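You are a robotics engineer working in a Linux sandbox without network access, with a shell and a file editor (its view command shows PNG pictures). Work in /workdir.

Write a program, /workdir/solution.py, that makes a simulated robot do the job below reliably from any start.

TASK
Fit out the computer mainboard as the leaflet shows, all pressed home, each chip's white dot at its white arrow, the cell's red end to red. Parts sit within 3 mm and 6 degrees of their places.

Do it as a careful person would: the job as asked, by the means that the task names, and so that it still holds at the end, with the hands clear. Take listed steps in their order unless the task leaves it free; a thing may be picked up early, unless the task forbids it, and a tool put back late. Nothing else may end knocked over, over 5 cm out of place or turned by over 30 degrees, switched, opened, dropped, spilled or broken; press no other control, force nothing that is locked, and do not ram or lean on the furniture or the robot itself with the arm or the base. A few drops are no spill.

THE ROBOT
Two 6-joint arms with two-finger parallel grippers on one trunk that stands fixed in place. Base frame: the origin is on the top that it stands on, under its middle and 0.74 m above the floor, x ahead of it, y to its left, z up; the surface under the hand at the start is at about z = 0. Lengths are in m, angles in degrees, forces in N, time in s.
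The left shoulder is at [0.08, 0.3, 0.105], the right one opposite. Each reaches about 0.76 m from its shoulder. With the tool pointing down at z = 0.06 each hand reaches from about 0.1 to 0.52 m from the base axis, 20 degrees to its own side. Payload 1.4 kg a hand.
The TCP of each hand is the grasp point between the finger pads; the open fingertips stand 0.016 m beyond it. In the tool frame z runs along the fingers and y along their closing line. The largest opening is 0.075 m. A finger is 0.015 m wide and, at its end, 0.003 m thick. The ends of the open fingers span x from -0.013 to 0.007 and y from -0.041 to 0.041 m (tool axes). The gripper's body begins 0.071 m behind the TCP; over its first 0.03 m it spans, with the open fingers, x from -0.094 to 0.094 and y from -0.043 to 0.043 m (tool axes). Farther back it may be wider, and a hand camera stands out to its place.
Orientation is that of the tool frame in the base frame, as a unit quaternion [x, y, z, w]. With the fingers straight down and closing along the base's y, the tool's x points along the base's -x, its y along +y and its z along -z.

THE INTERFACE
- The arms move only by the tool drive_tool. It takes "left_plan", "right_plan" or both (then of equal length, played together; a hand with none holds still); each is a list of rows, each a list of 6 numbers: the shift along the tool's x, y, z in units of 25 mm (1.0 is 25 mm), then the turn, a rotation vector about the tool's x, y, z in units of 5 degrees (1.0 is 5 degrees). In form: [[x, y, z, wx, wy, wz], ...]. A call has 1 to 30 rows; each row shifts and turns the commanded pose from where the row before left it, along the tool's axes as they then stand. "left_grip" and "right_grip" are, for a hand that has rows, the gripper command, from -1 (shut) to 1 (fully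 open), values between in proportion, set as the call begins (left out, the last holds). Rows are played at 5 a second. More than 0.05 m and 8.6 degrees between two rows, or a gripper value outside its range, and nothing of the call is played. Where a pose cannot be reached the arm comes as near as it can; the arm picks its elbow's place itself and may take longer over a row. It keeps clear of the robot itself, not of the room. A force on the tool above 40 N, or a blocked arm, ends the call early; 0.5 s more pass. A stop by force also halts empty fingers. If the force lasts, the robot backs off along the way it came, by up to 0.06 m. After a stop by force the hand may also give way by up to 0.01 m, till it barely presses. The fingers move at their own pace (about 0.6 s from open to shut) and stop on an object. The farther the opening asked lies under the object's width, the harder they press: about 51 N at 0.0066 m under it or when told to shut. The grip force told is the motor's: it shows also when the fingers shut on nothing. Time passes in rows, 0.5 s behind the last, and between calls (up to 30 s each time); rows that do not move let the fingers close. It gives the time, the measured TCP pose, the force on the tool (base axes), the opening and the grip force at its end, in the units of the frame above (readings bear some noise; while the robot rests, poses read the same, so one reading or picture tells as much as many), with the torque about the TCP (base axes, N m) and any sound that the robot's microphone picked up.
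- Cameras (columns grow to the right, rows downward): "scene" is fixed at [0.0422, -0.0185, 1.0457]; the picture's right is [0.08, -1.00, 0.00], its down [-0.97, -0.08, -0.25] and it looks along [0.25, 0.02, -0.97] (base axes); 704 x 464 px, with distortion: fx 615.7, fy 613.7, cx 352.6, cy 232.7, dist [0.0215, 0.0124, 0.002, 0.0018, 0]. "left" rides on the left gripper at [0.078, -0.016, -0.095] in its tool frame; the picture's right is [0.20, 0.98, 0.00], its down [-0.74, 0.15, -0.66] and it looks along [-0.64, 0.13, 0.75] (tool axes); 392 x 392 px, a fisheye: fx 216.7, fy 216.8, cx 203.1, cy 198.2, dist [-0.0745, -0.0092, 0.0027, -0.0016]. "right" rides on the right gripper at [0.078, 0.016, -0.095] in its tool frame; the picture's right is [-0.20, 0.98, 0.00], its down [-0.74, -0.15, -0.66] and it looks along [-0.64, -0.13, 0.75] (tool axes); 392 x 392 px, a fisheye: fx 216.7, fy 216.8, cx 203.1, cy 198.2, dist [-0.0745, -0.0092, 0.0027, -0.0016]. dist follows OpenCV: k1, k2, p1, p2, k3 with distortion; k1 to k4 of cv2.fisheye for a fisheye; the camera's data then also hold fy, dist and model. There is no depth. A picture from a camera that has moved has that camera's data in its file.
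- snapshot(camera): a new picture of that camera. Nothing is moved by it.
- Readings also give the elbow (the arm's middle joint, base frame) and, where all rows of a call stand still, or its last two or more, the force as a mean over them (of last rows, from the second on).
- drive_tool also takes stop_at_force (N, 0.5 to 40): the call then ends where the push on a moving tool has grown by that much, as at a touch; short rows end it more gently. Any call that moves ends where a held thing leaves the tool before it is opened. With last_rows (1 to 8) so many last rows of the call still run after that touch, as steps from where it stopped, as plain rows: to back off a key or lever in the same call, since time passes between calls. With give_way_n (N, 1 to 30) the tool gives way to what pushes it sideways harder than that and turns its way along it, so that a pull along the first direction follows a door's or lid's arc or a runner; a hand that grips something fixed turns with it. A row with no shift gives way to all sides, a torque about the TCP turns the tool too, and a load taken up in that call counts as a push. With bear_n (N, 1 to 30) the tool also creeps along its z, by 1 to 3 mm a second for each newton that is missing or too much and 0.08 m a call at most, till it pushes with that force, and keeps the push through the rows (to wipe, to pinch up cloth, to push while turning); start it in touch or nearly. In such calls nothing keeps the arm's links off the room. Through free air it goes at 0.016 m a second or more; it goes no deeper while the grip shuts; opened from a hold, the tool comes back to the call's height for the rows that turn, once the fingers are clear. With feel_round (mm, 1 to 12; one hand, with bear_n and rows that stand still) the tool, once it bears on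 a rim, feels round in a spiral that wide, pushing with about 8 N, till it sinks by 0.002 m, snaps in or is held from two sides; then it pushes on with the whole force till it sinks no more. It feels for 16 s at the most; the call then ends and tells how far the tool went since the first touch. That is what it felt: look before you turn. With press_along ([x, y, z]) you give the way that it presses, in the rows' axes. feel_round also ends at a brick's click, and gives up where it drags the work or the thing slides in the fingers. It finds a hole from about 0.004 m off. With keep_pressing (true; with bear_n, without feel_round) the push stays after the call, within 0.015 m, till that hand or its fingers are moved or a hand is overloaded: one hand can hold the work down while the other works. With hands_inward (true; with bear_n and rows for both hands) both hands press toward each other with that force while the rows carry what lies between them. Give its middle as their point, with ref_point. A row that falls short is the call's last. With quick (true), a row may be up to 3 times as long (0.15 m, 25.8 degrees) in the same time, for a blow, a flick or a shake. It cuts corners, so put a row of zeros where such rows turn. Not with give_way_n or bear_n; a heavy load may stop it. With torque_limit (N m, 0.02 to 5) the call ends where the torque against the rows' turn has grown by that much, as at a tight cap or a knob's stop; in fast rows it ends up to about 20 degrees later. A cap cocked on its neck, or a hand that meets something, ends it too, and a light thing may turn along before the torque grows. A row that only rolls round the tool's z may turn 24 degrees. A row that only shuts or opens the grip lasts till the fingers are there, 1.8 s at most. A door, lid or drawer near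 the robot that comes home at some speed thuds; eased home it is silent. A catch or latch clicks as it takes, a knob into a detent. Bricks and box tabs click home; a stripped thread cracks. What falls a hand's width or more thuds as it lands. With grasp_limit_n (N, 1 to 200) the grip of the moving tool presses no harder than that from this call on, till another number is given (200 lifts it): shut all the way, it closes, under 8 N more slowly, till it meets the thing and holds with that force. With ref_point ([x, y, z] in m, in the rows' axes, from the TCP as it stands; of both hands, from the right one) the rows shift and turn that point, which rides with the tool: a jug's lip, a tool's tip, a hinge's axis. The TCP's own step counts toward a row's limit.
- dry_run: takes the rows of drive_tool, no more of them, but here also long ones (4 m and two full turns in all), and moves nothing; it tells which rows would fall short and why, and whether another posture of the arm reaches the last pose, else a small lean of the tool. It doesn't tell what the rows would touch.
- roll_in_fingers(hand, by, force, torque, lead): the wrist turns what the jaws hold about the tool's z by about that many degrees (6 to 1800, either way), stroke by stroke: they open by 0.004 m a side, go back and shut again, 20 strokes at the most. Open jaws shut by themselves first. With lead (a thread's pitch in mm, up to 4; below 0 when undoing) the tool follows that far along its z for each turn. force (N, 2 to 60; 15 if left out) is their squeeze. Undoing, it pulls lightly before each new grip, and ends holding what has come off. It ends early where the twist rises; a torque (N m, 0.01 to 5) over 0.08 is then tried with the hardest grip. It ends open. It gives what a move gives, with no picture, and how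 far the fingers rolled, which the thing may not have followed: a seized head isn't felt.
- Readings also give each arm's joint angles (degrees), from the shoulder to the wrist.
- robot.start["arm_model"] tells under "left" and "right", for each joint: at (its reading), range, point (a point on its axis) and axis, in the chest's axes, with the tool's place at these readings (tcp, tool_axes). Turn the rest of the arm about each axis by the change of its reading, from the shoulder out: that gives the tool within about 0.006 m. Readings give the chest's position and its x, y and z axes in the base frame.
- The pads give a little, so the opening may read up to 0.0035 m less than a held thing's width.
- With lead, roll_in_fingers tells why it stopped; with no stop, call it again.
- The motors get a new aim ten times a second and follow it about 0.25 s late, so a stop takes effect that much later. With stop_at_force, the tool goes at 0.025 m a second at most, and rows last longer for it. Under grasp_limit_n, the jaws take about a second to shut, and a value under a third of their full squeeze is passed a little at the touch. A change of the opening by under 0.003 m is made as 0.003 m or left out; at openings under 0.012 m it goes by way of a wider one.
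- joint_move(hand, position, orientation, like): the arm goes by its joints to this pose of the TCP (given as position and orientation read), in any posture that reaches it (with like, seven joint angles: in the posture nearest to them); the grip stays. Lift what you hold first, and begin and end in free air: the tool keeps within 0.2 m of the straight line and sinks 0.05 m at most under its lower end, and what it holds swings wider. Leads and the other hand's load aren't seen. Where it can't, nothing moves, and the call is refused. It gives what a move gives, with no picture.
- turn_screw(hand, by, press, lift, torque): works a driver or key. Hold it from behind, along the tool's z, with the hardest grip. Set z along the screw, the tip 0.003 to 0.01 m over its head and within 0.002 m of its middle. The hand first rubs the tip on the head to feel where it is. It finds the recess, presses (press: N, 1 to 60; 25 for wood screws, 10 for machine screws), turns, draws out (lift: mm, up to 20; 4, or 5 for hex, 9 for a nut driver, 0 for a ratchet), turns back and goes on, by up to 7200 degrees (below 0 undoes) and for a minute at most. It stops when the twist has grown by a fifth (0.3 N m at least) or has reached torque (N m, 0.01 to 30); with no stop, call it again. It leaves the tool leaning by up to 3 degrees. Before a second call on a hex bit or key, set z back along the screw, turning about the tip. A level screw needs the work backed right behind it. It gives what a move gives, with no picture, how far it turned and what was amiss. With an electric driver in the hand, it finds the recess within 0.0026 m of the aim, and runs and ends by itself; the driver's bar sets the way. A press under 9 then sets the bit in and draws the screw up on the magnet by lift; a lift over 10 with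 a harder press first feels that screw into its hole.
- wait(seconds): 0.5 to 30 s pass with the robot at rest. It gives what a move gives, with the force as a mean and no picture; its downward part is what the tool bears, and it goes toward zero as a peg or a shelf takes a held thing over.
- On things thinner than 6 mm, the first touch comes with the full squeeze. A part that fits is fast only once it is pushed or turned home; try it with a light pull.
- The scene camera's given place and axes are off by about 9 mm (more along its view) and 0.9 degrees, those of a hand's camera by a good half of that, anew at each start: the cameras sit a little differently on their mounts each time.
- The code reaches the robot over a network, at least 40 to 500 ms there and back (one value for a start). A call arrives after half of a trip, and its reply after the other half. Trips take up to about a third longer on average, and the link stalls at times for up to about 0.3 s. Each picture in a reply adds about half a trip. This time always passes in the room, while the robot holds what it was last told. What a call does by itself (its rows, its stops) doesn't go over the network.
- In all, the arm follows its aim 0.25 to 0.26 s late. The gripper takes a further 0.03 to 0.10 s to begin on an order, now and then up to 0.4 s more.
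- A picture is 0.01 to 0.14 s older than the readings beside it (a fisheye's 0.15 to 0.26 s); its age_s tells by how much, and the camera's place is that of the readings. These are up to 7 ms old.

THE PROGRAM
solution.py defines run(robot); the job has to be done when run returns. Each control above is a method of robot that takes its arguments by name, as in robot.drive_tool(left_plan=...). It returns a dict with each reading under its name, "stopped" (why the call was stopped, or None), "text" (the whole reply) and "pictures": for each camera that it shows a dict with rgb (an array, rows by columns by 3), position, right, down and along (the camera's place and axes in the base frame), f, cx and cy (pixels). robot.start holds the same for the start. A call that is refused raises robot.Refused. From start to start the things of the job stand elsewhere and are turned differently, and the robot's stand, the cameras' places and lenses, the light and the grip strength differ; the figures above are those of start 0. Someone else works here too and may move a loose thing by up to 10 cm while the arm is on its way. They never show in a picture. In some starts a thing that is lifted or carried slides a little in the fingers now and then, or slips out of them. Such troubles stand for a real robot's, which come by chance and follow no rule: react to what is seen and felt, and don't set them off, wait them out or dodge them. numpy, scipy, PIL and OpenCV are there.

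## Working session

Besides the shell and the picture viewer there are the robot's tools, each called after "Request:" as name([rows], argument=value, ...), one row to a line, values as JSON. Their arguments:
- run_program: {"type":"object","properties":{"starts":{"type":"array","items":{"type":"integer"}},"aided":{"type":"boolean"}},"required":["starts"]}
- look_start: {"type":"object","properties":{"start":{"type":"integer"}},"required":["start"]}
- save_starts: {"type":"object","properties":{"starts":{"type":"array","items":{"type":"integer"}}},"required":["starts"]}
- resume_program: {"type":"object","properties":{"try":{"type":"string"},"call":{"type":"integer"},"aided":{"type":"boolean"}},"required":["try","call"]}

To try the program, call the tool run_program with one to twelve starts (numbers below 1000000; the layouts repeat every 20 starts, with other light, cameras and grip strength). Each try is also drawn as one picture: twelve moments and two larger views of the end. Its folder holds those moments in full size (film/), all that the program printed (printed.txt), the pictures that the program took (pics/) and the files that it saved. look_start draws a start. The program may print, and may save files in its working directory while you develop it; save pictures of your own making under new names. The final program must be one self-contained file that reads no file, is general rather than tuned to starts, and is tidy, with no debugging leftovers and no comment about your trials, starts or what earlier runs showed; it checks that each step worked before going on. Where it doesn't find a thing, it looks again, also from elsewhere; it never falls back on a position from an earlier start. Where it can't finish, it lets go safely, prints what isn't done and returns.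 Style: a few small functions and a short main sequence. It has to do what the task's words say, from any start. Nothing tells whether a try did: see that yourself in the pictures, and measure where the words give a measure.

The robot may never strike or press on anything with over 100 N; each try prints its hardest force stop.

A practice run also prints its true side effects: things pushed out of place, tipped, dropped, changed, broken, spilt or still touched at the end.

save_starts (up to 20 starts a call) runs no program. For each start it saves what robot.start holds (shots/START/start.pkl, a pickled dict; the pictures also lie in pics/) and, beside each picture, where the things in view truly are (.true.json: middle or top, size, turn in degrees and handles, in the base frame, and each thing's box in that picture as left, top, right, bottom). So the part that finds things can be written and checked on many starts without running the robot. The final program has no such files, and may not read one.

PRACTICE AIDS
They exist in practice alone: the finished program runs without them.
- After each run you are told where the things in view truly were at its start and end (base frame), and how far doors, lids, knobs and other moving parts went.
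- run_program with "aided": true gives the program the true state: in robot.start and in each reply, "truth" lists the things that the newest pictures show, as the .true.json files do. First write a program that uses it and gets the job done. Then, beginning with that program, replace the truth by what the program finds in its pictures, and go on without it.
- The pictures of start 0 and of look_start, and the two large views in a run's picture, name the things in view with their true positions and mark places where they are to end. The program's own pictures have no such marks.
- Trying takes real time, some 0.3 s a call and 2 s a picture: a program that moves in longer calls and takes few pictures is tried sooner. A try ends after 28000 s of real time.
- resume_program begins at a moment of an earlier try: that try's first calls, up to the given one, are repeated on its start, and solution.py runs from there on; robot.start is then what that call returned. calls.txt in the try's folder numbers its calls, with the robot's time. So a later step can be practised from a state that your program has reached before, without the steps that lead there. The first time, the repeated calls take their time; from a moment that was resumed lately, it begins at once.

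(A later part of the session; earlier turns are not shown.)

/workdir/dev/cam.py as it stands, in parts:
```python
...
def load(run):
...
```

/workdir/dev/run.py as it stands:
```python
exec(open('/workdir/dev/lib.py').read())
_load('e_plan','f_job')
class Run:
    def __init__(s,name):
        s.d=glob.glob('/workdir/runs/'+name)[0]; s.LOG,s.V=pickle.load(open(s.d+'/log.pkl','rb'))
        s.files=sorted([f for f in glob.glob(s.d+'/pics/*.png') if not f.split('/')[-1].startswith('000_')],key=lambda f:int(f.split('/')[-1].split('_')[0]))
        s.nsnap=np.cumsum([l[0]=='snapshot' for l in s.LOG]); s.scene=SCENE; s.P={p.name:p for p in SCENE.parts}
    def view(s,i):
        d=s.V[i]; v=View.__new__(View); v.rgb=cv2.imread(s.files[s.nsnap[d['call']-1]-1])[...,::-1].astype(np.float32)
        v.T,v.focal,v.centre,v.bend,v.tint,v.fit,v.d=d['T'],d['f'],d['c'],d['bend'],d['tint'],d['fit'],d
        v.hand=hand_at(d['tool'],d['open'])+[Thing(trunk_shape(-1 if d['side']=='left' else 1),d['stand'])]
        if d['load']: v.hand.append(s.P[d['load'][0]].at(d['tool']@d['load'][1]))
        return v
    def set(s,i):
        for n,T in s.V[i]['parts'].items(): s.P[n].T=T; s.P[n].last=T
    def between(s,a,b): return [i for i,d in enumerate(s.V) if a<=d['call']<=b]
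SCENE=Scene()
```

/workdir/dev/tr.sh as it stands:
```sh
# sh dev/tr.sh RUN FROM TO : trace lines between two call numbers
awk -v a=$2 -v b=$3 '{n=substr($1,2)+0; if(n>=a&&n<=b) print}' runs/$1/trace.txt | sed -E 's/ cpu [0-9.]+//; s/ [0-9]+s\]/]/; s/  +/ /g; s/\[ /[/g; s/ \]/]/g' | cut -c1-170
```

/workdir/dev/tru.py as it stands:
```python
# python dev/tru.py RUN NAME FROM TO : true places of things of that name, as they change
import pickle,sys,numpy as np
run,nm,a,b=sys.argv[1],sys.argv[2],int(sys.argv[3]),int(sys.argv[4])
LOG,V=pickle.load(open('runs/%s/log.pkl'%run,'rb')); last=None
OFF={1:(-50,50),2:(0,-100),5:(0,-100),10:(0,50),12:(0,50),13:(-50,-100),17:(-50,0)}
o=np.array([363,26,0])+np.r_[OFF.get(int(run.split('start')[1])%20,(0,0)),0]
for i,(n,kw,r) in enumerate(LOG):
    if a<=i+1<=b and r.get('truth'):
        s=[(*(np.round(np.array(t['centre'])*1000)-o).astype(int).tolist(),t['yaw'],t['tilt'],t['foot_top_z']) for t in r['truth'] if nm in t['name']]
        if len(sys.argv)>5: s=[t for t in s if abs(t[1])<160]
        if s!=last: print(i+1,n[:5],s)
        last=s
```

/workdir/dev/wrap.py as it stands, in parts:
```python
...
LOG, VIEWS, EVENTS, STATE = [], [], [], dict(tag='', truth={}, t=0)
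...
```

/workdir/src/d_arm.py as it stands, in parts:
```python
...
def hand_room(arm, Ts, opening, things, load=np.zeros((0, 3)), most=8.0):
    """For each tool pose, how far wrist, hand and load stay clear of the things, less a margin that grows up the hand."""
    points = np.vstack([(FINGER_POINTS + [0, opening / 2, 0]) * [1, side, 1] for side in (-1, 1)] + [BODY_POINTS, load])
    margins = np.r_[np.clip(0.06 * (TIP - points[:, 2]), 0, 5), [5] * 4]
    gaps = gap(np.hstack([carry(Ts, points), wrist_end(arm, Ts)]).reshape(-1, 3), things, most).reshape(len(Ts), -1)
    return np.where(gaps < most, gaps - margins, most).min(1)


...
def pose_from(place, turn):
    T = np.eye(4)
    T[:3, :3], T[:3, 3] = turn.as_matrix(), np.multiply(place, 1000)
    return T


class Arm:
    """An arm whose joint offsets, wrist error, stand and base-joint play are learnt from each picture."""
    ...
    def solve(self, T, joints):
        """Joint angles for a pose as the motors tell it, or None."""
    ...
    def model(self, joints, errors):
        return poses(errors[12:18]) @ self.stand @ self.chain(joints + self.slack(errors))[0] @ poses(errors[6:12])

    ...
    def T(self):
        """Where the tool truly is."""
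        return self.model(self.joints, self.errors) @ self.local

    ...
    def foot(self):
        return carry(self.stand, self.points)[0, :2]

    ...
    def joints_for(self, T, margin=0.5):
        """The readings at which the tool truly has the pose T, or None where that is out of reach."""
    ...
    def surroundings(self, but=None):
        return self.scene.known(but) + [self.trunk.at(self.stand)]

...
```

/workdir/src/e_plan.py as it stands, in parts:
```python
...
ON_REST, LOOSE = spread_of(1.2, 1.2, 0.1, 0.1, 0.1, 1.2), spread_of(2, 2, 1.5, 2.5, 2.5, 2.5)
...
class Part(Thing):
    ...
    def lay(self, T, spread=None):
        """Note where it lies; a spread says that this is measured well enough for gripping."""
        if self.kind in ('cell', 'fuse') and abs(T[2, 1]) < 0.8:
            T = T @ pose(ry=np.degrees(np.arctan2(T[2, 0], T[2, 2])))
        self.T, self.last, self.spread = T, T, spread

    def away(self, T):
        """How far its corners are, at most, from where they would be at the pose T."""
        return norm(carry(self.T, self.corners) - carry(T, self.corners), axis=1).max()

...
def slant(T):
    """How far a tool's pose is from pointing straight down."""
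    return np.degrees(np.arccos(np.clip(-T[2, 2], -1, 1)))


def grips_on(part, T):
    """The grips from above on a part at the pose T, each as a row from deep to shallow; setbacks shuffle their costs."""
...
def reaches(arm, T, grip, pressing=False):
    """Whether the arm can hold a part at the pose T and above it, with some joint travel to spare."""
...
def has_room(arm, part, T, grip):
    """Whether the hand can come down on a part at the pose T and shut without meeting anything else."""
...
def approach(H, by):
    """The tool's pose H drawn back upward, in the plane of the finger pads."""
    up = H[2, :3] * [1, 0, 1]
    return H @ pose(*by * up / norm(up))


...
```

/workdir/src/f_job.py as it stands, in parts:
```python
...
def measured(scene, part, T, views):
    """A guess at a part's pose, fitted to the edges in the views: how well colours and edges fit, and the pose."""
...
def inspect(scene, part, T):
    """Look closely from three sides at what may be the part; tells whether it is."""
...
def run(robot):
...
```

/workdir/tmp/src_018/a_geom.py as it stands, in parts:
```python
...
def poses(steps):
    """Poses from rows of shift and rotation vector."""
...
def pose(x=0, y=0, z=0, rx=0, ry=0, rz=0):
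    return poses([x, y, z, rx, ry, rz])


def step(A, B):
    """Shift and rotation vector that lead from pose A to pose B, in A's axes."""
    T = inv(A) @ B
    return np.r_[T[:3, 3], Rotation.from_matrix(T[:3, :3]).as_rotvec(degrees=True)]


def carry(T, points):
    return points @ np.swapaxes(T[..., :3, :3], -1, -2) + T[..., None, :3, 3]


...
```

```bash
cd /workdir && sh dev/tr.sh 019_start85 240 300 | cut -c1-230 | head -70; python dev/tru.py 019_start85 sound 250 300 | cut -c1-120 | head -30
```

```text
[241] picked o 14.8
[241] travel load z 72 85 85 lift 0
[244] look 42 l [-3. 5. 53.] corr [0. -0.1 -0.5 -0.1 0.1 -0.1] fit 0.76 
[244] in hand [-0.09 -0.1 -0.02 -0.01 -0.09 -0.05] ['0.75/18', '0.75/18', '0.96/24'] o 14.8
[247] settle n=3 [-0.29 -0.46 -6.77 0.26 0.24 -0.02]
[248] look 43 l [0. -0. 51.] corr [0.4 0.5 -0.1 0.1 -0. 0.1] fit 0.74 
[248] in hand [-0.25 0.01 -0.07 0. -1.71 0.02] ['0.71/18', '0.71/18', '1.00/25'] o 14.8
[253] settle n=5 [-0.19 0.05 -0.39 0.11 0.04 0.]
[254] set_on True n=6 [0.36 -0.47 1.57 0.03 -0.04 0.01]
[255] press [-0.26 -0.2 -1.55 -0.14 -0.03 0.26] F [-0.6 0.8 8.5] o 14.8
[256] press [-0.57 -0.33 -4.39 0.12 0.21 0.19] F [-1.1 1.1 16.3] o 14.8
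[257] press [-1.16 0.14 -6.76 0.2 0.29 0.19] F [-2.4 2.7 22.3] o 14.8
[258] press [-2.17 1. -12. 0.93 0.69 0.07] F [-0.3 -0.6 28.1] o 14.8
[259] press [-0.99 -0.95 -1.77 0.21 -0.23 -0.11] F [5.7 -6.2 8.4] o 14.8
[260] look 44 l [-0. -1. 50.] corr [0.9 0.5 1.5 -0.1 -0. -0.1] fit 0.74 
[260] in hand [-0.01 -0.02 -0. -0.01 -0.06 -0.02] ['1.00/25', '1.00/25', '1.00/25'] o 14.8
[261] TEXT left hand out of reach, approached as far as the arm can: row 1 (row 1: the arm can't take that pose from this posture; short by 0.0 m and 4.0 degrees) | heard
[262] TROUBLE the left arm was stopped (out of reach)
[262] ===== sound chip
[262] travel bare z 45 158 110 lift 9
[263] travel bare z 118 118 101 lift 0
[265] look 45 r [13. -10. 100.] corr [1.9 -0.7 -0.3 -0.3 0. 0.1] fit 0.77 
[265] travel bare z 101 101 101 lift 0
[267] look 46 r [10. 3. 101.] corr [0.2 -0.2 0. 0.1 -0. -0.2] fit 0.71 
[267] travel bare z 102 102 101 lift 0
[269] look 47 r [-2. 6. 98.] corr [-0.1 -0.9 0.3 -0.2 0.1 0.2] fit 0.68 
[269] lying sound chip (0.3 -3.7 40.0 yaw -1 tilt 115) q -0.06
[269] measured q -0.08 0.91/60 (0.3 -4.3 33.1 yaw -0 tilt 0)
[269] measured q -0.07 0.24/1 (0.3 -4.4 40.0 yaw -1 tilt 115)
[269] measured q -0.07 0.86/61 (-0.7 -4.5 34.1 yaw -4 tilt 2)
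[269] measured q -0.09 0.28/2 (-1.6 -4.2 39.9 yaw 3 tilt 90)
[269] measured q -0.08 0.68/9 (-1.9 -4.5 36.0 yaw -7 tilt 179)
[269] measured q -0.09 0.52/9 (-1.8 -5.0 39.9 yaw 0 tilt 90)
[269] measured q -0.09 0.94/61 (0.3 -4.4 33.1 yaw 0 tilt 0)
[269] measured q -0.09 0.94/61 (0.3 -4.4 33.2 yaw 0 tilt 1)
[269] measured q -0.09 0.94/61 (0.3 -4.5 33.3 yaw 0 tilt 1)
[269] measured q -0.21 0.14/14 (0.2 1.1 35.8 yaw 0 tilt 0)
[269] inspect True 0.14/14 (0.3 -4.5 33.3 yaw 0 tilt 1)
[269] PLAN sound chip right from (0.3 -4.4 37.3 yaw 0 tilt 1) to (0.0 -4.0 37.0 yaw -0 tilt 0) w 16 slant 1/0 yaw 90 tip -3.9
[269] travel bare z 98 98 85 lift 0
[271] look 48 r [-1. -2. 83.] corr [-0.2 0.1 -0.2 0.1 0.2 0.1] fit 0.66 
[271] recheck [0.01 0.09 0. -0. -0. 0.01] ['0.93/22', '0.93/22'] q [-0.06]
[273] look 49 r [-0. -4. 67.] corr [0. 0.1 0.1 0. 0. -0.1] fit 0.68 
[273] recheck [-0.05 0.05 -0. -0. -0. 0.01] ['0.92/18', '0.92/18'] q [-0.08]
[274] settle n=1 [-0.31 0.47 0.47 0.2 -0.11 0.29]
[275] settle n=1 [0.44 -0.56 -0.13 0.13 0.13 -0.35]
[277] picked o 14.8
[277] travel load z 60 97 84 lift 2
[280] kit (-5.6 -0.2 0.0 yaw 2 tilt 0) 0.38
[280] look 50 r [-2. 0. 56.] corr [0.1 0.1 -0. 0. -0.1 -0.1] fit 0.28 
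[280] in hand [0.05 -0.08 0.01 0. 0.03 0.03] ['0.93/21', '0.93/21', '0.93/21'] o 14.8
[283] settle n=3 [-2.13 3.27 -1.39 1.3 0.5 -0.25]
[284] kit (-5.4 -2.0 0.0 yaw 1 tilt 0) 0.38
[284] look 51 r [-2. -1. 56.] corr [0. 0. 0. -0. -0. -0.] fit 0.27 
[284] in hand [0.04 0.05 0.04 -0. 0.08 -0.02] ['0.93/21', '0.93/21', '0.93/21'] o 14.8
[296] settle n=12 [-1.36 3.13 1.02 0.89 0.34 0.06]
250 drive [(0, -2, 40, -90.0, 2, [0.036, 0.045])]
251 drive [(-1, -3, 38, -90.0, 2, [0.033, 0.042])]
252 drive [(0, -4, 37, -90.0, 2, [0.032, 0.041])]
253 drive [(0, -4, 38, -90.0, 2, [0.034, 0.042])]
254 drive [(0, -4, 35, -90.0, 2, [0.031, 0.04])]
255 drive [(0, -4, 34, -90.0, 2, [0.03, 0.039])]
256 drive [(0, -4, 33, -90.0, 2, [0.029, 0.038])]
261 drive [(0, -4, 33, -90.0, 0, [0.029, 0.037])]
277 drive [(-4, -1, 42, -90.0, 3, [0.038, 0.047])]
278 drive [(-3, 2, 39, -90.0, 2, [0.034, 0.043])]
285 drive [(-3, 2, 39, -90.0, 2, [0.034, 0.044])]
286 drive [(-3, 2, 39, -90.0, 3, [0.034, 0.044])]
287 drive [(-3, 2, 39, -90.0, 2, [0.034, 0.043])]
288 drive [(-3, 2, 39, -90.0, 2, [0.034, 0.044])]
289 drive [(-3, 2, 39, -90.0, 3, [0.034, 0.044])]
291 drive [(-3, 2, 39, -90.0, 3, [0.034, 0.043])]
293 drive [(-3, 2, 39, -90.0, 2, [0.034, 0.043])]
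```

```bash
cd /workdir && sh dev/tr.sh 019_start133 440 520 | grep -v "measured" | cut -c1-200 | head -60; for r in 91 125 130 131; do echo "-- $r"; sed -n '/KNOCK/,$p' runs/019_start$r/trace.txt | cut -c1-150 | head -8; done; python dev/tru.py 019_start131 processor 603 637 | cut -c1-120 | head -24
```

```text
[440] press [-0.38 0.31 -0.01 0.14 0.12 -0.25] F [-0.5 -0.3 0.6] o 2.9
[443] look 67 r [-24. -95. 83.] corr [0.4 0.1 -0.3 -0.1 -0.1 -0.] fit 0.72 
[443] quality memory module 2 [0.01]
[443] ===== memory module 3
[454] PLAN memory module 3 right from (-42.4 -255.7 34.8 yaw -0 tilt 8) to (-44.0 -95.0 49.0 yaw -0 tilt 0) w 4 slant 8/0 yaw 90 tip -10.0
[454] travel bare z 83 151 76 lift 2
[456] look 68 r [-50. -256. 79.] corr [-0.8 -0.1 0. 0.1 0. 0.1] fit 0.64 
[456] recheck [-0.15 0.22 -0. -0. -0. 0.28] ['0.57/81', '0.58/82'] q [-0.]
[458] look 69 r [-46. -256. 59.] corr [0. 0.1 -0.1 0. 0. -0.] fit 0.60 
[458] recheck [0.03 0.04 -0. -0. -0. -0.05] ['0.56/60', '0.56/60'] q [0.21]
[461] settle n=3 [-0.08 -0.29 -1.39 0.15 0.17 -0.07]
[463] settle n=2 [0.6 -0.16 0.21 0.14 -0.16 -0.01]
[465] picked o 2.9
[465] travel load z 74 140 90 lift 0
[468] look 70 r [-44. -97. 72.] corr [0.1 -0.1 0.1 -0.1 0.1 0.] fit 0.72 
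[468] in hand [0.04 -0.16 -0.06 0.03 0.15 -0.23] ['0.74/35', '0.74/35', '0.80/37'] o 2.9
[469] settle n=1 [-0.06 -0.59 0.62 -0.11 -0.06 -0.11]
[470] look 71 r [-45. -96. 65.] corr [0.5 0. 0.1 -0. 0.1 -0.] fit 0.70 
[470] in hand [-0.03 -0.03 -0.03 0.02 -0.03 -0.02] ['0.54/22', '0.54/22', '0.54/22'] o 2.9
[472] settle n=2 [-0.07 -0.17 0.51 -0.18 0.08 -0.11]
[473] set_on True n=3 [-0.07 0.01 4.93 -0.1 -0. 0.06]
[474] press [-0.55 0.31 2.58 0.06 -0.33 0.06] F [1.5 0.8 13.] o 2.9
[475] TEXT heard: snap
[475] press [-0.91 0.6 -1.16 0.07 -0. 0.12] F [0.2 -1.2 18.3] o 2.9
[476] press [-0.22 0.05 0.19 0.06 -0.33 0.11] F [0.8 0.1 1.2] o 2.9
[479] look 72 r [-48. -95. 82.] corr [-0.2 0.1 -0.2 0.1 -0.1 0.1] fit 0.74 
[479] quality memory module 3 [0.]
[479] ===== memory module 4
[479] TROUBLE no plan (-120.6 -255.7 34.8 yaw -0 tilt 8)
[480] travel bare z 82 140 92 lift 2
[482] look 73 r [-115. -267. 93.] corr [0.8 -0.3 -0.3 -0.1 0. -0.1] fit 0.70 
[483] travel bare z 93 137 93 lift 0
[485] look 74 r [-108. -257. 93.] corr [-0.4 -0.5 0.7 0.2 -0. -0.2] fit 0.75 
[486] travel bare z 93 147 92 lift 0
[488] look 75 r [-115. -246. 93.] corr [-0.2 0.3 -0.1 -0.2 -0.2 0.1] fit 0.71 
[488] lying memory module 4 (-121.4 -280.1 28.5 yaw -178 tilt 167) q -0.05
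[488] inspect True 0.72/238 (-120.4 -256.0 23.3 yaw -0 tilt 9)
[488] TROUBLE no plan (-120.8 -255.7 33.9 yaw -0 tilt 9)
[489] travel bare z 93 148 119 lift 0
[491] look 76 r [-109. -257. 120.] corr [-0.1 -0.3 0.2 0.3 -0.1 -0.1] fit 0.71 
[491] lying memory module 4 (-210.8 -213.7 45.1 yaw 160 tilt 84) q 0.00
[492] travel bare z 120 152 119 lift 0
[494] look 77 r [-149. -251. 119.] corr [0. 0.5 -0.3 -0. -0.1 0.1] fit 0.69 
[494] lying memory module 4 (-186.8 -170.3 3.2 yaw 22 tilt 97) q 0.29
[494] lying memory module 4 (-177.8 -179.3 34.7 yaw -122 tilt 29) q 0.00
[494] inspect False 0.00/0 
[494] lying memory module 4 (-68.5 -170.9 40.9 yaw -54 tilt 4) q 0.31
[494] travel bare z 119 152 109 lift 0
[496] look 78 r [-61. -181. 108.] corr [-0.1 -0.7 0.1 -0. 0.1 -0.] fit 0.72 
[496] travel bare z 108 109 109 lift 0
[498] look 79 r [-59. -166. 106.] corr [-0.2 0.1 -0.3 -0. -0. -0.1] fit 0.67 
[499] travel bare z 106 109 109 lift 0
[501] look 80 r [-67. -158. 109.] corr [-0.5 0.3 0.4 0. 0. 0.2] fit 0.67 
[501] lying memory module 4 (-49.6 -134.8 71.3 yaw 35 tilt 119) q -0.41
[501] inspect False 0.36/54 
[501] travel bare z 109 119 119 lift 0
[503] look 81 r [-20. -251. 117.] corr [-0.1 -0.4 0.1 0. 0. -0.1] fit 0.70 
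[503] lying memory module 4 (-121.6 -255.1 28.5 yaw -180 tilt 176) q 0.32
[504] travel bare z 117 137 96 lift 0
[506] look 82 r [-116. -266. 96.] corr [0.2 -0. -0.6 -0.1 0. 0.] fit 0.72 
-- 91
[892 1515s] KNOCK processor
[892 1515s] PLAN processor left from (48.0 108.0 37.0 yaw -0 tilt 0) to (48.0 108.0 37.0 yaw -0 tilt 0) w 16 slant 0/0 yaw 90 tip -3.9 cpu 0.1
[892 1515s]   travel bare z 75 151 127 lift 4 cpu 0.5
[893 1522s]   travel bare z 124 124 84 lift 0 cpu 0.1
[895 1527s]   look 109 l [ 49. 105.  83.] corr [-0.6 -1.3 -0.5  0.1 -0.   0.1] fit 0.78  cpu 0.2
[898 1533s]   settle n=3 [-1.93 -1.27 -0.45  0.13  0.01 -0.41]
[908 1549s]   settle n=10 [-0.35  0.81 -0.18  0.05  0.25  0.06]
[926 1578s] ===== parking
-- 125
[624 922s] KNOCK fuse
[624 922s] PLAN fuse right from (-50.0 -23.0 37.8 yaw -0 tilt 0) to (-50.0 -23.0 37.8 yaw -0 tilt 0) w 5 slant 0/0 yaw 90 tip -3.0 cpu 0.1
[624 922s]   travel bare z 87 101 86 lift 2 cpu 0.1
[626 925s]   look 108 r [-49. -22.  87.] corr [-0.5  0.2  0.2  0.2  0.1  0.1] fit 0.72  cpu 0.2
[627 927s]   settle n=1 [-0.96  0.98 -0.   -0.08  0.15  0.09]
[628 928s]   settle n=1 [-0.61  0.78  0.01 -0.08  0.15  0.06]
[645 953s] ===== parking
[645 953s] ===== parking
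-- 130
[673 880s] KNOCK modulator
[673 880s] PLAN modulator right from (54.1 -119.2 51.8 yaw -0 tilt 0) to (54.1 -119.2 51.8 yaw -0 tilt 0) w 43 slant 4/4 yaw -0 tip -12.5 cpu 0.2
[673 880s]   travel bare z 78 122 111 lift 2 cpu 0.2
[674 883s]   travel bare z 123 123 91 lift 0 cpu 0.1
[676 886s]   look 99 r [  48. -120.   92.] corr [-0.   0.5  0.2  0.2  0.2  0. ] fit 0.70  cpu 0.2
[678 889s]   settle n=2 [ 0.58 -0.8  -0.84 -0.41  0.36 -0.05]
[682 894s]   settle n=4 [-0.05  0.21 -0.13 -0.17  0.02 -0.03]
[700 916s] ===== parking
-- 131
[603 819s] KNOCK processor
[603 819s] PLAN processor left from (48.0 108.0 37.0 yaw -0 tilt 0) to (48.0 108.0 37.0 yaw -0 tilt 0) w 16 slant 0/0 yaw 90 tip -3.9 cpu 0.1
[603 819s]   travel bare z 63 180 127 lift 9 cpu 1.1
[604 825s]   travel bare z 123 123 85 lift 0 cpu 0.1
[606 830s]   look 108 l [ 49. 110.  82.] corr [ 0.3 -0.7 -0.2  0.1  0.   0.2] fit 0.74  cpu 0.2
[608 832s]   settle n=2 [-0.19  0.25 -0.67  0.1   0.24  0.16]
[618 844s]   settle n=10 [ 0.17 -0.68  0.34  0.1   0.08 -0.05]
[636 867s] ===== parking
603 snaps [(48, 108, 33, -90.0, 0, [0.029, 0.037])]
625 drive [(47, 108, 33, -90.0, 0, [0.029, 0.037])]
626 drive [(47, 108, 33, -90.0, 0, [0.029, 0.038])]
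629 drive [(47, 108, 34, -90.0, 0, [0.03, 0.039])]
630 drive [(47, 108, 35, -90.0, 0, [0.03, 0.039])]
631 drive [(47, 108, 36, -90.0, 0, [0.032, 0.041])]
632 drive [(47, 108, 37, -90.0, 1, [0.033, 0.042])]
633 drive [(47, 108, 38, -90.0, 1, [0.034, 0.043])]
634 drive [(47, 108, 38, -90.0, 1, [0.033, 0.042])]
635 drive [(47, 109, 33, -90.0, 0, [0.029, 0.037])]
```

```bash
cd /workdir && cat > tmp/t65.py <<'E'
exec(open('dev/run.py').read())
for name,a,b in (('019_start85',253,262),('016_start65',256,264)):
    R=Run(name)
    s=pickle.load(open('shots/5/start.pkl','rb'))
    class Rb: start=s
    arm=Arm(Rb,'left',SCENE)
    for i in range(a,b):
        n,kw,r=R.LOG[i]
        if n!='drive_tool': continue
        M=np.eye(4)
        for p in np.array(kw['left_plan'])*[25,25,25,5,5,5]: M=M@poses(p)
        print(i+1,len(kw['left_plan']),step(pose(),M).round(1),np.array(r['left_joint angles'])[[0,1,3,4,5,6]],np.array(r['left_ft_force']),[l[:230] for l in r['text'].split('\n') if 'reach' in l or 'heard' in l or 'command' in l])
E
python tmp/t65.py | cut -c1-420; grep -n "PLAN sound" runs/019_start85/trace.txt runs/016_start65/trace.txt | cut -c1-200 | head -3
```

```text
254 3 [ 0.7  0.   3.  -0.  -0.1  0. ] [ 53.   49.5  48.   70.2  82.8 -36.1] [ 2.2 -2.5  2.4] []
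255 11 [15.7 -7.2 28.   2.7  3.7 -0.5] [ 53.1  48.9  49.7  68.8  82.8 -35.9] [-2.3  1.8  7.3] []
256 11 [15.7 -7.1 27.8  2.7  3.8 -0.5] [ 53.1  49.1  50.   68.6  82.8 -35.9] [-1.4  2.7 14.8] []
257 10 [12.6 -5.3 24.7  2.3  3.1 -0.4] [ 53.2  49.1  50.4  68.3  82.8 -35.9] [-2.   2.1 22.7] []
258 8 [ 9.3 -3.9 18.4  1.7  2.4 -0.3] [ 53.3  49.9  50.2  68.6  82.9 -35.9] [ 1.1  0.1 28. ] []
259 10 [-32.8   9.2 -82.4  -7.3 -10.2   1.6] [ 53.3  49.1  49.3  69.2  83.1 -36.1] [ 5.7 -6.2  8.4] []
261 3 [0. 0. 0. 0. 0. 0.] [ 53.2  49.   49.2  69.4  83.2 -36.2] [-2.8  2.8 -1.6] ["left hand out of reach, approached as far as the arm can: row 1 (row 1: the arm can't take that pose from this posture; short by 0.0 m and 4.0 degrees)", 'heard: snap']
262 3 [ -3.3   0.7 -14.6  -0.    0.    0. ] [ 53.3  46.   55.8  64.5  83.2 -36.1] [ 2.  -3.5  2.4] []
257 11 [17.1 -8.6 27.7  2.9  3.9 -0.6] [ 53.3  47.4  52.4  66.7  82.9 -36.4] [-0.7  0.8  7.5] []
258 11 [16.2 -7.7 27.5  2.8  3.8 -0.5] [ 53.4  47.5  52.8  66.4  83.  -36.3] [-1.7  1.9 15.9] []
259 10 [14.1 -6.9 24.4  2.6  3.4 -0.5] [ 53.4  47.5  53.3  66.   83.  -36.3] [-1.8  2.3 22.1] []
260 8 [ 9.4 -4.4 18.3  1.8  2.3 -0.3] [ 53.6  47.9  53.7  65.8  83.1 -36.2] [ 0.3 -1.1 28.5] []
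261 11 [-36.   12.5 -82.4  -8.2 -10.7   2. ] [ 53.5  46.6  53.8  65.6  83.5 -36.3] [-2.  4.  5.] []
263 3 [0. 0. 0. 0. 0. 0.] [ 53.5  46.3  53.7  65.6  83.6 -36.2] [-0.7  1.  -0.1] ["left hand out of reach, approached as far as the arm can: row 1 (row 1: the arm can't take that pose from this posture; short by 0.0 m and 4.0 degrees)"]
264 3 [ -3.7   1.1 -14.5  -0.    0.    0. ] [ 53.6  44.1  59.   61.6  83.6 -36.2] [ 2.3 -2.8  2.8] []
runs/019_start85/trace.txt:198:[231 366s] PLAN sound chip left from (100.0 232.3 28.8 yaw -0 tilt 0) to (0.0 -4.0 37.0 yaw -0 tilt 0) w 16 slant 12/12 yaw -90 tip -3.1 cpu 0.3
runs/019_start85/trace.txt:244:[269 435s] PLAN sound chip right from (0.3 -4.4 37.3 yaw 0 tilt 1) to (0.0 -4.0 37.0 yaw -0 tilt 0) w 16 slant 1/0 yaw 90 tip -3.9 cpu 0.1
runs/019_start85/trace.txt:424:[689 1053s] PLAN sound chip left from (-135.0 -45.8 24.4 yaw 10 tilt 95) to (-57.8 197.4 24.5 yaw 38 tilt 24) w 37 slant 36/36 yaw 38 tip -2.2 cpu 2.0
```

```bash
cd /workdir && cat > tmp/t66.py <<'E'
exec(open('dev/run.py').read())
for name in ('019_start133','018_start113','017_start93','015_start53'):
    R=Run(name)
    s=pickle.load(open('shots/13/start.pkl','rb'))
    class Rb:
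        start=s
        dry_run=staticmethod(lambda **k:{'text':''})
    arm=Arm(Rb,'right',SCENE); SCENE.arms=[arm]
    i=[i for i,d in enumerate(R.V) if d['tag'].startswith('memory') and d['side']=='right'][0]
    k=min([i for i,d in enumerate(R.V) if d['side']=='right' and d['tag'].startswith('memory')],key=lambda i:norm(R.V[i]['tool'][:3,3]-[-120,-256,50]))
    R.set(i); d=R.V[k]; arm.stand=d['stand']; arm.local=inv(arm.model(d['joints'],arm.errors))@d['tool']
    p=min([p for p in SCENE.parts if p.kind=='memory' and p.T is not None],key=lambda p:p.T[0,3])
    print(name,p.name,'stand',arm.stand[:3,3].round(),'foot',arm.foot.round(),'local',step(pose(),arm.local).round(1))
    for row in sorted(grips_on(p,p.T),key=lambda r:r[0].cost)[:14]:
        H=p.T@row[0].T; j=arm.joints_for(H,3)
        if j is None: continue
        way=np.array([approach(H,by) for by in (0,10,22)]); th=arm.surroundings(p)
        print('  slant %.0f'%slant(H),j.round(),reaches(arm,p.T,row[0]),reaches(arm,p.homes[0],row[0],True),has_room(arm,p,p.T,row[0]),has_room(arm,p,p.T,row[-1]),has_room(arm,p,p.homes[0],row[0]),[hand_room(arm,way,14,[t],most=6.).min().round(1) for t in (th[1],th[-1])])
E
python tmp/t66.py | cut -c1-220; grep -h "PLAN memory.*from (-12" runs/018_start113/trace.txt runs/017_start93/trace.txt runs/015_start53/trace.txt | cut -c1-170
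```

```text
019_start133 memory module 4 stand [-324.   44.   -0.] foot [-240. -251.] local [-12.8  13.1  -3.3   1.1   1.    3.2]
  slant 8 [  8. -40. 150.  62.  91. -81.] True True False False True [np.float64(6.0), np.float64(-3.8)]
  slant 8 [-28. -48. 154.  66.  87.  64.] True False False False True [np.float64(6.0), np.float64(-3.7)]
  slant 9 [  1. -40. 150.  63.  86. -87.] True True False False True [np.float64(6.0), np.float64(-4.5)]
  slant 9 [ 14. -38. 150.  62.  95. -75.] True True False False True [np.float64(6.0), np.float64(-3.6)]
  slant 9 [-20. -50. 154.  66.  92.  72.] True False False False True [np.float64(6.0), np.float64(-4.5)]
  slant 9 [-35. -45. 153.  65.  83.  57.] True False False False True [np.float64(6.0), np.float64(-3.2)]
  slant 11 [ 19. -35. 150.  62.  99. -69.] True True False False True [np.float64(6.0), np.float64(-3.0)]
  slant 11 [-41. -41. 153.  65.  79.  51.] True False False False True [np.float64(6.0), np.float64(-3.0)]
  slant 11 [ -5. -41. 150.  64.  81. -94.] True True False False True [np.float64(6.0), np.float64(-4.2)]
  slant 11 [-11. -51. 154.  67.  98.  80.] True False False False True [np.float64(6.0), np.float64(-3.8)]
  slant 14 [ -12.  -40.  150.   65.   76. -101.] True True False False True [np.float64(6.0), np.float64(-2.7)]
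  slant 14 [ -3. -50. 154.  68. 103.  89.] True False False False True [np.float64(6.0), np.float64(-3.1)]
  slant 14 [ 24. -32. 150.  62. 103. -64.] True True False False True [np.float64(6.0), np.float64(-2.0)]
  slant 14 [-46. -37. 152.  65.  76.  45.] True False False False True [np.float64(6.0), np.float64(-3.4)]
018_start113 memory module 3 stand [-307.   67.    0.] foot [-247. -233.] local [-7.7  4.8 -3.7  1.7  0.2 -1.5]
  slant 8 [  7. -39. 150.  62.  91. -82.] True True True True True [np.float64(6.0), np.float64(6.0)]
  slant 8 [-33. -41. 152.  61.  85.  59.] True False True True True [np.float64(6.0), np.float64(6.0)]
  slant 9 [  0. -39. 150.  63.  86. -88.] True True True True True [np.float64(6.0), np.float64(6.0)]
  slant 9 [ 13. -38. 150.  62.  95. -76.] True True True True True [np.float64(6.0), np.float64(6.0)]
  slant 9 [-27. -44. 152.  61.  89.  65.] True False True True True [np.float64(6.0), np.float64(6.0)]
  slant 9 [-38. -37. 151.  61.  81.  54.] True False True True True [np.float64(6.0), np.float64(6.0)]
  slant 11 [ 18. -35. 151.  61.  99. -70.] True True True True True [np.float64(6.0), np.float64(6.0)]
  slant 11 [-42. -33. 150.  61.  78.  49.] True True True True True [np.float64(6.0), np.float64(6.0)]
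  slant 11 [ -6. -39. 150.  64.  81. -95.] True True True True True [np.float64(6.0), np.float64(6.0)]
  slant 11 [-20. -46. 153.  62.  94.  71.] True False True True True [np.float64(6.0), np.float64(6.0)]
  slant 14 [ -12.  -37.  149.   65.   77. -101.] True True True True True [np.float64(6.0), np.float64(6.0)]
  slant 14 [-13. -48. 153.  63. 100.  78.] True False True True True [np.float64(6.0), np.float64(6.0)]
  slant 14 [ 23. -33. 150.  61. 103. -64.] True True True True True [np.float64(6.0), np.float64(6.0)]
  slant 14 [-46. -29. 149.  61.  75.  45.] True True True True True [np.float64(6.0), np.float64(6.0)]
017_start93 memory module 1 stand [-322.   39.   -0.] foot [-236. -255.] local [ 13.9 -20.6   2.8  -1.9  -1.7   2.4]
  slant 4 [ 34. -42. 151.  68.  95. -54.] True True True True True [np.float64(6.0), np.float64(6.0)]
  slant 4 [-30. -27. 144.  62.  88.  62.] True True True True True [np.float64(6.0), np.float64(6.0)]
  slant 5 [ 28. -46. 151.  69.  91. -60.] True True True True True [np.float64(6.0), np.float64(6.0)]
  slant 5 [ 39. -38. 151.  68.  98. -48.] True True True True True [np.float64(6.0), np.float64(6.0)]
  slant 5 [-26. -29. 144.  63.  92.  67.] True True True True True [np.float64(6.0), np.float64(6.0)]
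  slant 5 [-34. -24. 143.  62.  84.  58.] True True True True True [np.float64(6.0), np.float64(6.0)]
  slant 9 [ 43. -34. 150.  67. 101. -44.] True True True True True [np.float64(6.0), np.float64(6.0)]
  slant 9 [-38. -21. 143.  62.  81.  54.] True True True True True [np.float64(6.0), np.float64(6.0)]
  slant 9 [ 20. -49. 151.  70.  87. -67.] True True True True True [np.float64(6.0), np.float64(6.0)]
  slant 9 [-21. -31. 144.  63.  96.  72.] True True True True True [np.float64(6.0), np.float64(6.0)]
  slant 13 [ 12. -51. 151.  71.  82. -75.] True True True True True [np.float64(6.0), np.float64(6.0)]
  slant 13 [-15. -32. 144.  64. 100.  78.] True False True True True [np.float64(6.0), np.float64(6.0)]
  slant 13 [ 47. -29. 150.  67. 103. -40.] True True True True True [np.float64(6.0), np.float64(6.0)]
  slant 13 [-41. -18. 142.  62.  78.  50.] True True True True True [np.float64(6.0), np.float64(6.0)]
015_start53 memory module 1 stand [-325.   45.   -0.] foot [-243. -250.] local [  9.7 -13.4   1.8  -2.2  -1.3   2. ]
  slant 4 [ 25. -41. 150.  66.  94. -62.] True True True True True [np.float64(6.0), np.float64(6.0)]
  slant 4 [-29. -27. 144.  62.  88.  63.] True True True True True [np.float64(6.0), np.float64(6.0)]
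  slant 5 [ 19. -44. 150.  67.  90. -69.] True True True True True [np.float64(6.0), np.float64(6.0)]
  slant 5 [ 31. -38. 150.  66.  98. -57.] True True True True True [np.float64(6.0), np.float64(6.0)]
  slant 5 [-25. -29. 144.  63.  92.  68.] True True True True True [np.float64(6.0), np.float64(6.0)]
  slant 5 [-34. -24. 143.  62.  85.  58.] True True True True True [np.float64(6.0), np.float64(6.0)]
  slant 9 [ 36. -34. 150.  65. 101. -52.] True True True True True [np.float64(6.0), np.float64(6.0)]
  slant 9 [-37. -21. 143.  62.  82.  54.] True True True True True [np.float64(6.0), np.float64(6.0)]
  slant 9 [ 12. -46. 150.  68.  85. -76.] True True True True True [np.float64(6.0), np.float64(6.0)]
  slant 9 [-20. -31. 144.  63.  96.  73.] True True True True True [np.float64(6.0), np.float64(6.0)]
  slant 13 [  4. -46. 150.  69.  80. -83.] True True True True True [np.float64(6.0), np.float64(6.0)]
  slant 13 [-14. -31. 144.  64. 100.  78.] True False True True True [np.float64(6.0), np.float64(6.0)]
  slant 13 [ 40. -29. 150.  65. 104. -47.] True True True True True [np.float64(6.0), np.float64(6.0)]
  slant 13 [-41. -18. 142.  62.  79.  50.] True True True True True [np.float64(6.0), np.float64(6.0)]
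[418 533s] PLAN memory module 3 right from (-120.6 -255.7 34.8 yaw -0 tilt 8) to (-44.0 -95.0 49.0 yaw -0 tilt 0) w 4 slant 8/0 yaw 90 tip -10.0 cpu 0.2
```

```bash
cd /workdir && cat > tmp/t67.py <<'E'
exec(open('dev/run.py').read())
import sys
name,side,a,b=sys.argv[1],sys.argv[2],int(sys.argv[3]),int(sys.argv[4])
R=Run(name)
s=pickle.load(open('shots/5/start.pkl','rb'))
class Rb: start=s
arm=Arm(Rb,side,SCENE)
# integrate the rows from the start of the run
first=next(r for n,kw,r in R.LOG if n=='drive_tool' and side+'_plan' in kw)
cmd=pose_from(first[side+'_position'],Rotation.from_quat(first[side+'_orientation'])); j=arm.zero
for i,(n,kw,r) in enumerate(R.LOG[:b]):
    if n!='drive_tool' or side+'_plan' not in kw: continue
    for p in np.array(kw[side+'_plan'])*[25,25,25,5,5,5]:
        cmd=cmd@poses(p); k=arm.solve(cmd,j); j=j if k is None else k
    T=pose_from(r[side+'_position'],Rotation.from_quat(r[side+'_orientation']))
    if r['stopped']: cmd=T
    if i>=a: print(i+1,len(kw[side+'_plan']),'t %.1f'%r['time'],'cmd',cmd[:3,3].round(),j.round(1),'meas',T[:3,3].round(),np.array(r[side+'_joint angles'])[[0,1,3,4,5,6]],'ang %.1f'%norm(step(cmd,T)[3:]),np.array(r[side+'_ft_force']),'reach' in r['text'])
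E
python tmp/t67.py 019_start85 left 248 264 | cut -c1-230; python tmp/t67.py 016_start65 left 254 268 | cut -c1-230
```

```text
249 3 t 392.8 cmd [359. -89.  75.] [ 53.1  47.7  47.8  70.   83.1 -36.1] meas [357. -86.  66.] [ 53.   48.9  47.7  70.9  82.9 -36.3] ang 2.0 [-1.3  3.6 -0.7] False
250 3 t 394.2 cmd [359. -90.  73.] [ 53.1  47.9  47.8  69.8  83.1 -36. ] meas [357. -86.  65.] [ 53.   48.9  47.8  70.8  82.9 -36.3] ang 2.0 [ 0.8 -1.1  1.4] False
251 3 t 395.6 cmd [360. -91.  72.] [ 53.2  48.2  47.7  69.7  83.  -35.9] meas [356. -86.  62.] [ 53.1  49.2  47.9  70.8  82.9 -36.2] ang 2.3 [-1.3  1.8 -0.4] False
252 3 t 397.1 cmd [360. -91.  73.] [ 53.1  48.2  47.6  69.6  83.  -35.8] meas [358. -87.  62.] [ 53.1  49.6  47.5  70.7  82.8 -36.2] ang 2.3 [ 0.6 -1.3  0.8] False
253 3 t 398.4 cmd [360. -91.  74.] [ 53.1  48.   47.6  69.6  83.  -35.8] meas [357. -87.  63.] [ 53.1  49.6  47.1  71.   82.8 -36.2] ang 2.4 [-0.8  1.1 -1. ] False
254 3 t 399.8 cmd [360. -91.  71.] [ 53.1  47.8  48.8  68.6  83.  -35.8] meas [358. -88.  60.] [ 53.   49.5  48.   70.2  82.8 -36.1] ang 2.4 [ 2.2 -2.5  2.4] False
255 11 t 402.8 cmd [355. -84.  40.] [ 53.1  50.7  50.4  68.7  83.  -35.9] meas [357. -87.  57.] [ 53.1  48.9  49.7  68.8  82.8 -35.9] ang 2.4 [-2.3  1.8  7.3] False
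256 11 t 405.8 cmd [348. -75.   9.] [ 53.1  53.6  52.   68.8  83.  -35.9] meas [356. -88.  54.] [ 53.1  49.1  50.   68.6  82.8 -35.9] ang 6.7 [-1.4  2.7 14.8] False
257 10 t 408.6 cmd [341. -66. -17.] [ 53.1  56.2  53.4  68.7  83.  -36. ] meas [356. -87.  52.] [ 53.2  49.1  50.4  68.3  82.8 -35.9] ang 10.5 [-2.   2.1 22.7] False
258 8 t 410.9 cmd [336. -59. -36.] [ 53.1  58.2  54.5  68.6  83.  -36. ] meas [355. -87.  46.] [ 53.3  49.9  50.2  68.6  82.9 -35.9] ang 12.6 [ 1.1  0.1 28. ] False
259 10 t 413.7 cmd [355. -87.  46.] [ 53.3  49.9  50.3  68.5  82.9 -35.9] meas [356. -88.  57.] [ 53.3  49.1  49.3  69.2  83.1 -36.1] ang 1.2 [ 5.7 -6.2  8.4] False
261 3 t 415.9 cmd [355. -87.  46.] [ 53.3  49.9  50.3  68.5  82.9 -35.9] meas [357. -87.  58.] [ 53.2  49.   49.2  69.4  83.2 -36.2] ang 1.2 [-2.8  2.8 -1.6] True
262 3 t 417.3 cmd [355. -87.  61.] [ 53.2  50.5  45.8  72.4  82.9 -36. ] meas [355. -85.  54.] [ 53.3  46.   55.8  64.5  83.2 -36.1] ang 2.6 [ 2.  -3.5  2.4] False
263 20 t 423.5 cmd [399. 293. 126.] [ 1.6 28.4 69.3 85.4 91.5  1.8] meas [394. 298. 111.] [ 0.6 25.7 76.5 79.7 90.7  0.5] ang 1.5 [-3.2 -0.2 -1.4] False
255 3 t 356.5 cmd [359. -92.  76.] [ 53.3  46.1  50.8  67.2  82.8 -36.2] meas [357. -88.  62.] [ 53.1  47.5  51.   67.8  82.5 -36.5] ang 2.4 [ 1.4 -1.2  0.9] False
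256 3 t 357.7 cmd [359. -92.  72.] [ 53.3  45.9  51.9  66.3  83.1 -36. ] meas [357. -88.  60.] [ 53.2  47.3  52.1  66.9  82.9 -36.5] ang 2.1 [ 2.  -2.1  1.1] False
257 11 t 360.5 cmd [352. -84.  40.] [ 53.3  48.9  53.6  66.6  83.  -36. ] meas [356. -88.  57.] [ 53.3  47.4  52.4  66.7  82.9 -36.4] ang 2.5 [-0.7  0.8  7.5] False
258 11 t 363.3 cmd [345. -74.   9.] [ 53.3  51.8  55.2  66.8  82.9 -36.1] meas [355. -88.  55.] [ 53.4  47.5  52.8  66.4  83.  -36.3] ang 7.2 [-1.7  1.9 15.9] False
259 10 t 365.9 cmd [337. -64. -17.] [ 53.3  54.4  56.7  67.   82.8 -36.1] meas [355. -88.  53.] [ 53.4  47.5  53.3  66.   83.  -36.3] ang 11.3 [-1.8  2.3 22.1] False
260 8 t 368.0 cmd [331. -56. -35.] [ 53.3  56.3  57.7  67.   82.7 -36.1] meas [353. -87.  47.] [ 53.6  47.9  53.7  65.8  83.1 -36.2] ang 13.7 [ 0.3 -1.1 28.5] False
261 11 t 370.8 cmd [353. -87.  47.] [ 53.5  47.8  53.9  65.7  83.  -36.3] meas [356. -88.  58.] [ 53.5  46.6  53.8  65.6  83.5 -36.3] ang 1.5 [-2.  4.  5.] False
263 3 t 372.6 cmd [353. -87.  47.] [ 53.5  47.8  53.9  65.7  83.  -36.3] meas [356. -88.  60.] [ 53.5  46.3  53.7  65.6  83.6 -36.2] ang 1.9 [-0.7  1.  -0.1] True
264 3 t 373.8 cmd [354. -87.  62.] [ 53.5  48.3  49.6  69.5  83.  -36.3] meas [354. -86.  54.] [ 53.6  44.1  59.   61.6  83.6 -36.2] ang 2.8 [ 2.3 -2.8  2.8] False
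265 19 t 378.5 cmd [400. 294. 127.] [ 1.6 28.9 68.5 85.9 91.6  1.6] meas [393. 298. 110.] [ 0.5 25.1 77.5 79.2 90.6  0.3] ang 1.8 [-1.1 -0.3  0. ] False
```

```bash
cd /workdir && grep -c "not in its place" runs/01*/trace.txt | grep -v ":0"; grep -h "TROUBLE" runs/01[5-9]*/trace.txt | sed 's/^[^]]*] //; s/(.*//' | sort | uniq -c | sort -rn; cat > tmp/t68.py <<'E'
exec(open('dev/run.py').read())
import sys
def close_views(scene,point): return VS
for name in sys.argv[1:]:
    R=Run(name)
    idx=[i for i,d in enumerate(R.V) if d['tag']=='check'][:45]
    R.set(idx[0]); homes={p.name:p.T for p in SCENE.parts}
    out=[]
    for p in SCENE.parts:
        if p.name=='video chip': continue
        home=homes[p.name]; p.spread=ON_REST
        near=sorted(idx,key=lambda i:norm((R.V[i]['tool']@[12,0,68,1])[:3]-home[:3,3]))[:3]
        VS=[R.view(i) for i in near]; p.lay(home)
        q,f,T=measured(SCENE,p,home,VS); p.lay(home)
        ok=inspect(SCENE,p,home)
        mid=lambda T:carry(T,p.middle[None])[0]
        out.append('%s q%.1f f%.1f %s'%(p.name[:4]+p.name[-1],q,f,'%.1f/%.1f'%(norm(mid(p.T)-mid(home)),min(p.away(h) for h in p.homes)) if ok else 'NO'))
        p.lay(home,ON_REST)
    print(name,' | '.join(out))
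E
python tmp/t68.py 019_start122 019_start137 019_start121 019_start120; for r in 122 137 121 120; do n=$(grep -m1 "===== check" runs/019_start$r/trace.txt | sed 's/^\[//; s/ .*//'); python dev/tru.py 019_start$r "$( [ $r = 122 -o $r = 120 ] && echo memory || echo cell)" $((n-3)) $((n+60)) | cut -c1-250 | tail -2; done
```

```text
    135 TROUBLE top press
     14 TROUBLE the right arm was stopped 
     10 TROUBLE no plan 
      8 TROUBLE it is not to be seen where a hand can take it
      7 TROUBLE it lies otherwise than it seemed
      6 TROUBLE it no longer lies where it was seen
      5 TROUBLE the left arm was stopped 
      5 TROUBLE it does not snap in
      4 TROUBLE out of the left arm's reach
      4 TROUBLE it does not go into its socket
      2 TROUBLE no way to take hold of it
      2 TROUBLE it slipped out of the fingers
      1 TROUBLE missed
019_start122 procr q0.5 f0.9 0.2/0.4 | clocl q0.5 f0.9 0.3/0.4 | systp q0.4 f0.7 0.2/0.9 | lettp q0.3 f0.6 0.3/0.8 | sounp q-0.1 f1.0 0.4/0.5 | righp q-0.1 f0.8 0.7/1.0 | leftp q-0.1 f1.0 0.6/0.9 | memo1 q-0.1 f0.9 0.3/1.2 | memo2 q-0.1 f0.9 1.0/1.7 | memo3 q-0.4 f0.4 NO | memo4 q-0.1 f0.8 0.8/1.8 | fusee q0.2 f0.7 0.5/0.6 | celll q0.5 f0.8 0.7/1.0 | modur q0.5 f0.8 0.4/0.6 | heatk q0.4 f0.9 0.4/0.5
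019_start137 procr q0.4 f0.9 0.3/0.9 | clocl q0.4 f1.0 0.8/1.7 | systp q0.4 f0.7 0.3/0.6 | lettp q0.5 f0.7 0.2/1.0 | sounp q-0.1 f0.8 0.4/0.7 | righp q-0.1 f0.7 0.3/0.5 | leftp q-0.1 f1.0 0.6/0.7 | memo1 q-0.2 f0.8 0.8/2.4 | memo2 q-0.2 f0.8 1.5/3.0 | memo3 q-0.2 f0.8 1.5/2.4 | memo4 q-0.2 f0.9 1.1/1.7 | fusee q0.3 f0.7 0.6/0.7 | celll q0.2 f0.1 6.8/20.5 | modur q0.5 f0.9 0.3/0.6 | heatk q0.4 f0.9 0.4/0.5
019_start121 procr q0.4 f0.8 0.4/0.8 | clocl q0.5 f1.0 0.1/0.3 | systp q0.4 f0.7 0.1/0.6 | lettp q0.5 f0.7 0.2/0.6 | sounp q-0.1 f0.8 0.3/0.5 | righp q-0.1 f0.9 0.5/0.5 | leftp q-0.1 f1.0 0.7/0.8 | memo1 q-0.1 f0.8 0.2/0.8 | memo2 q-0.2 f0.7 0.4/1.0 | memo3 q-0.2 f0.8 0.7/1.2 | memo4 q-0.2 f0.8 0.5/1.0 | fusee q0.3 f0.7 0.5/0.7 | celll q-0.2 f0.0 4.3/24.2 | modur q0.5 f0.8 0.2/0.6 | heatk q0.4 f0.9 0.3/0.6
019_start120 procr q0.5 f0.7 0.5/0.9 | clocl q0.6 f0.7 0.8/2.2 | systp q0.4 f0.7 0.2/0.7 | lettp q0.5 f0.7 0.1/0.6 | sounp q-0.1 f1.0 0.4/0.5 | righp q-0.1 f0.9 0.6/0.6 | leftp q-0.1 f1.0 0.6/0.6 | memo1 q-0.0 f0.9 0.5/0.8 | memo2 q-0.1 f0.8 0.6/1.1 | memo3 q-0.6 f0.1 NO | memo4 q-0.1 f0.9 0.4/1.3 | fusee q0.3 f0.9 0.5/0.7 | celll q0.4 f0.8 0.3/0.8 | modur q0.6 f0.8 0.3/0.6 | heatk q0.2 f0.9 0.6/0.6
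694 drive [(-24, -95, 39, -90.0, 0, [0.028, 0.05]), (-2, -95, 39, -90.0, 0, [0.028, 0.05]), (-48, -93, 45, -91.0, 14, [0.028, 0.062]), (-68, -95, 39, -90.0, 0, [0.028, 0.05])]
695 drive [(-24, -95, 39, -90.0, 0, [0.028, 0.05]), (-2, -95, 39, -90.0, 0, [0.028, 0.05]), (-49, -93, 45, -91.0, 17, [0.028, 0.062]), (-68, -95, 39, -90.0, 0, [0.028, 0.05])]
674 drive [(56, -64, 58, -90.0, 12, [0.049, 0.067])]
675 drive [(53, -68, 44, -135.0, 57, [0.028, 0.06])]
712 drive [(56, -66, 56, -90.0, 11, [0.048, 0.065])]
713 drive [(57, -68, 40, -180.0, 34, [0.026, 0.054])]
637 drive [(-23, -95, 39, -90.0, 1, [0.028, 0.05]), (-1, -95, 39, -90.0, 1, [0.028, 0.05]), (-48, -93, 45, -90.0, 15, [0.031, 0.059]), (-67, -95, 39, -90.0, 1, [0.028, 0.05])]
638 drive [(-23, -95, 39, -90.0, 1, [0.028, 0.05]), (-1, -95, 39, -90.0, 1, [0.028, 0.05]), (-53, -94, 33, -88.0, 90, [0.031, 0.035]), (-67, -95, 39, -90.0, 1, [0.028, 0.05])]
```

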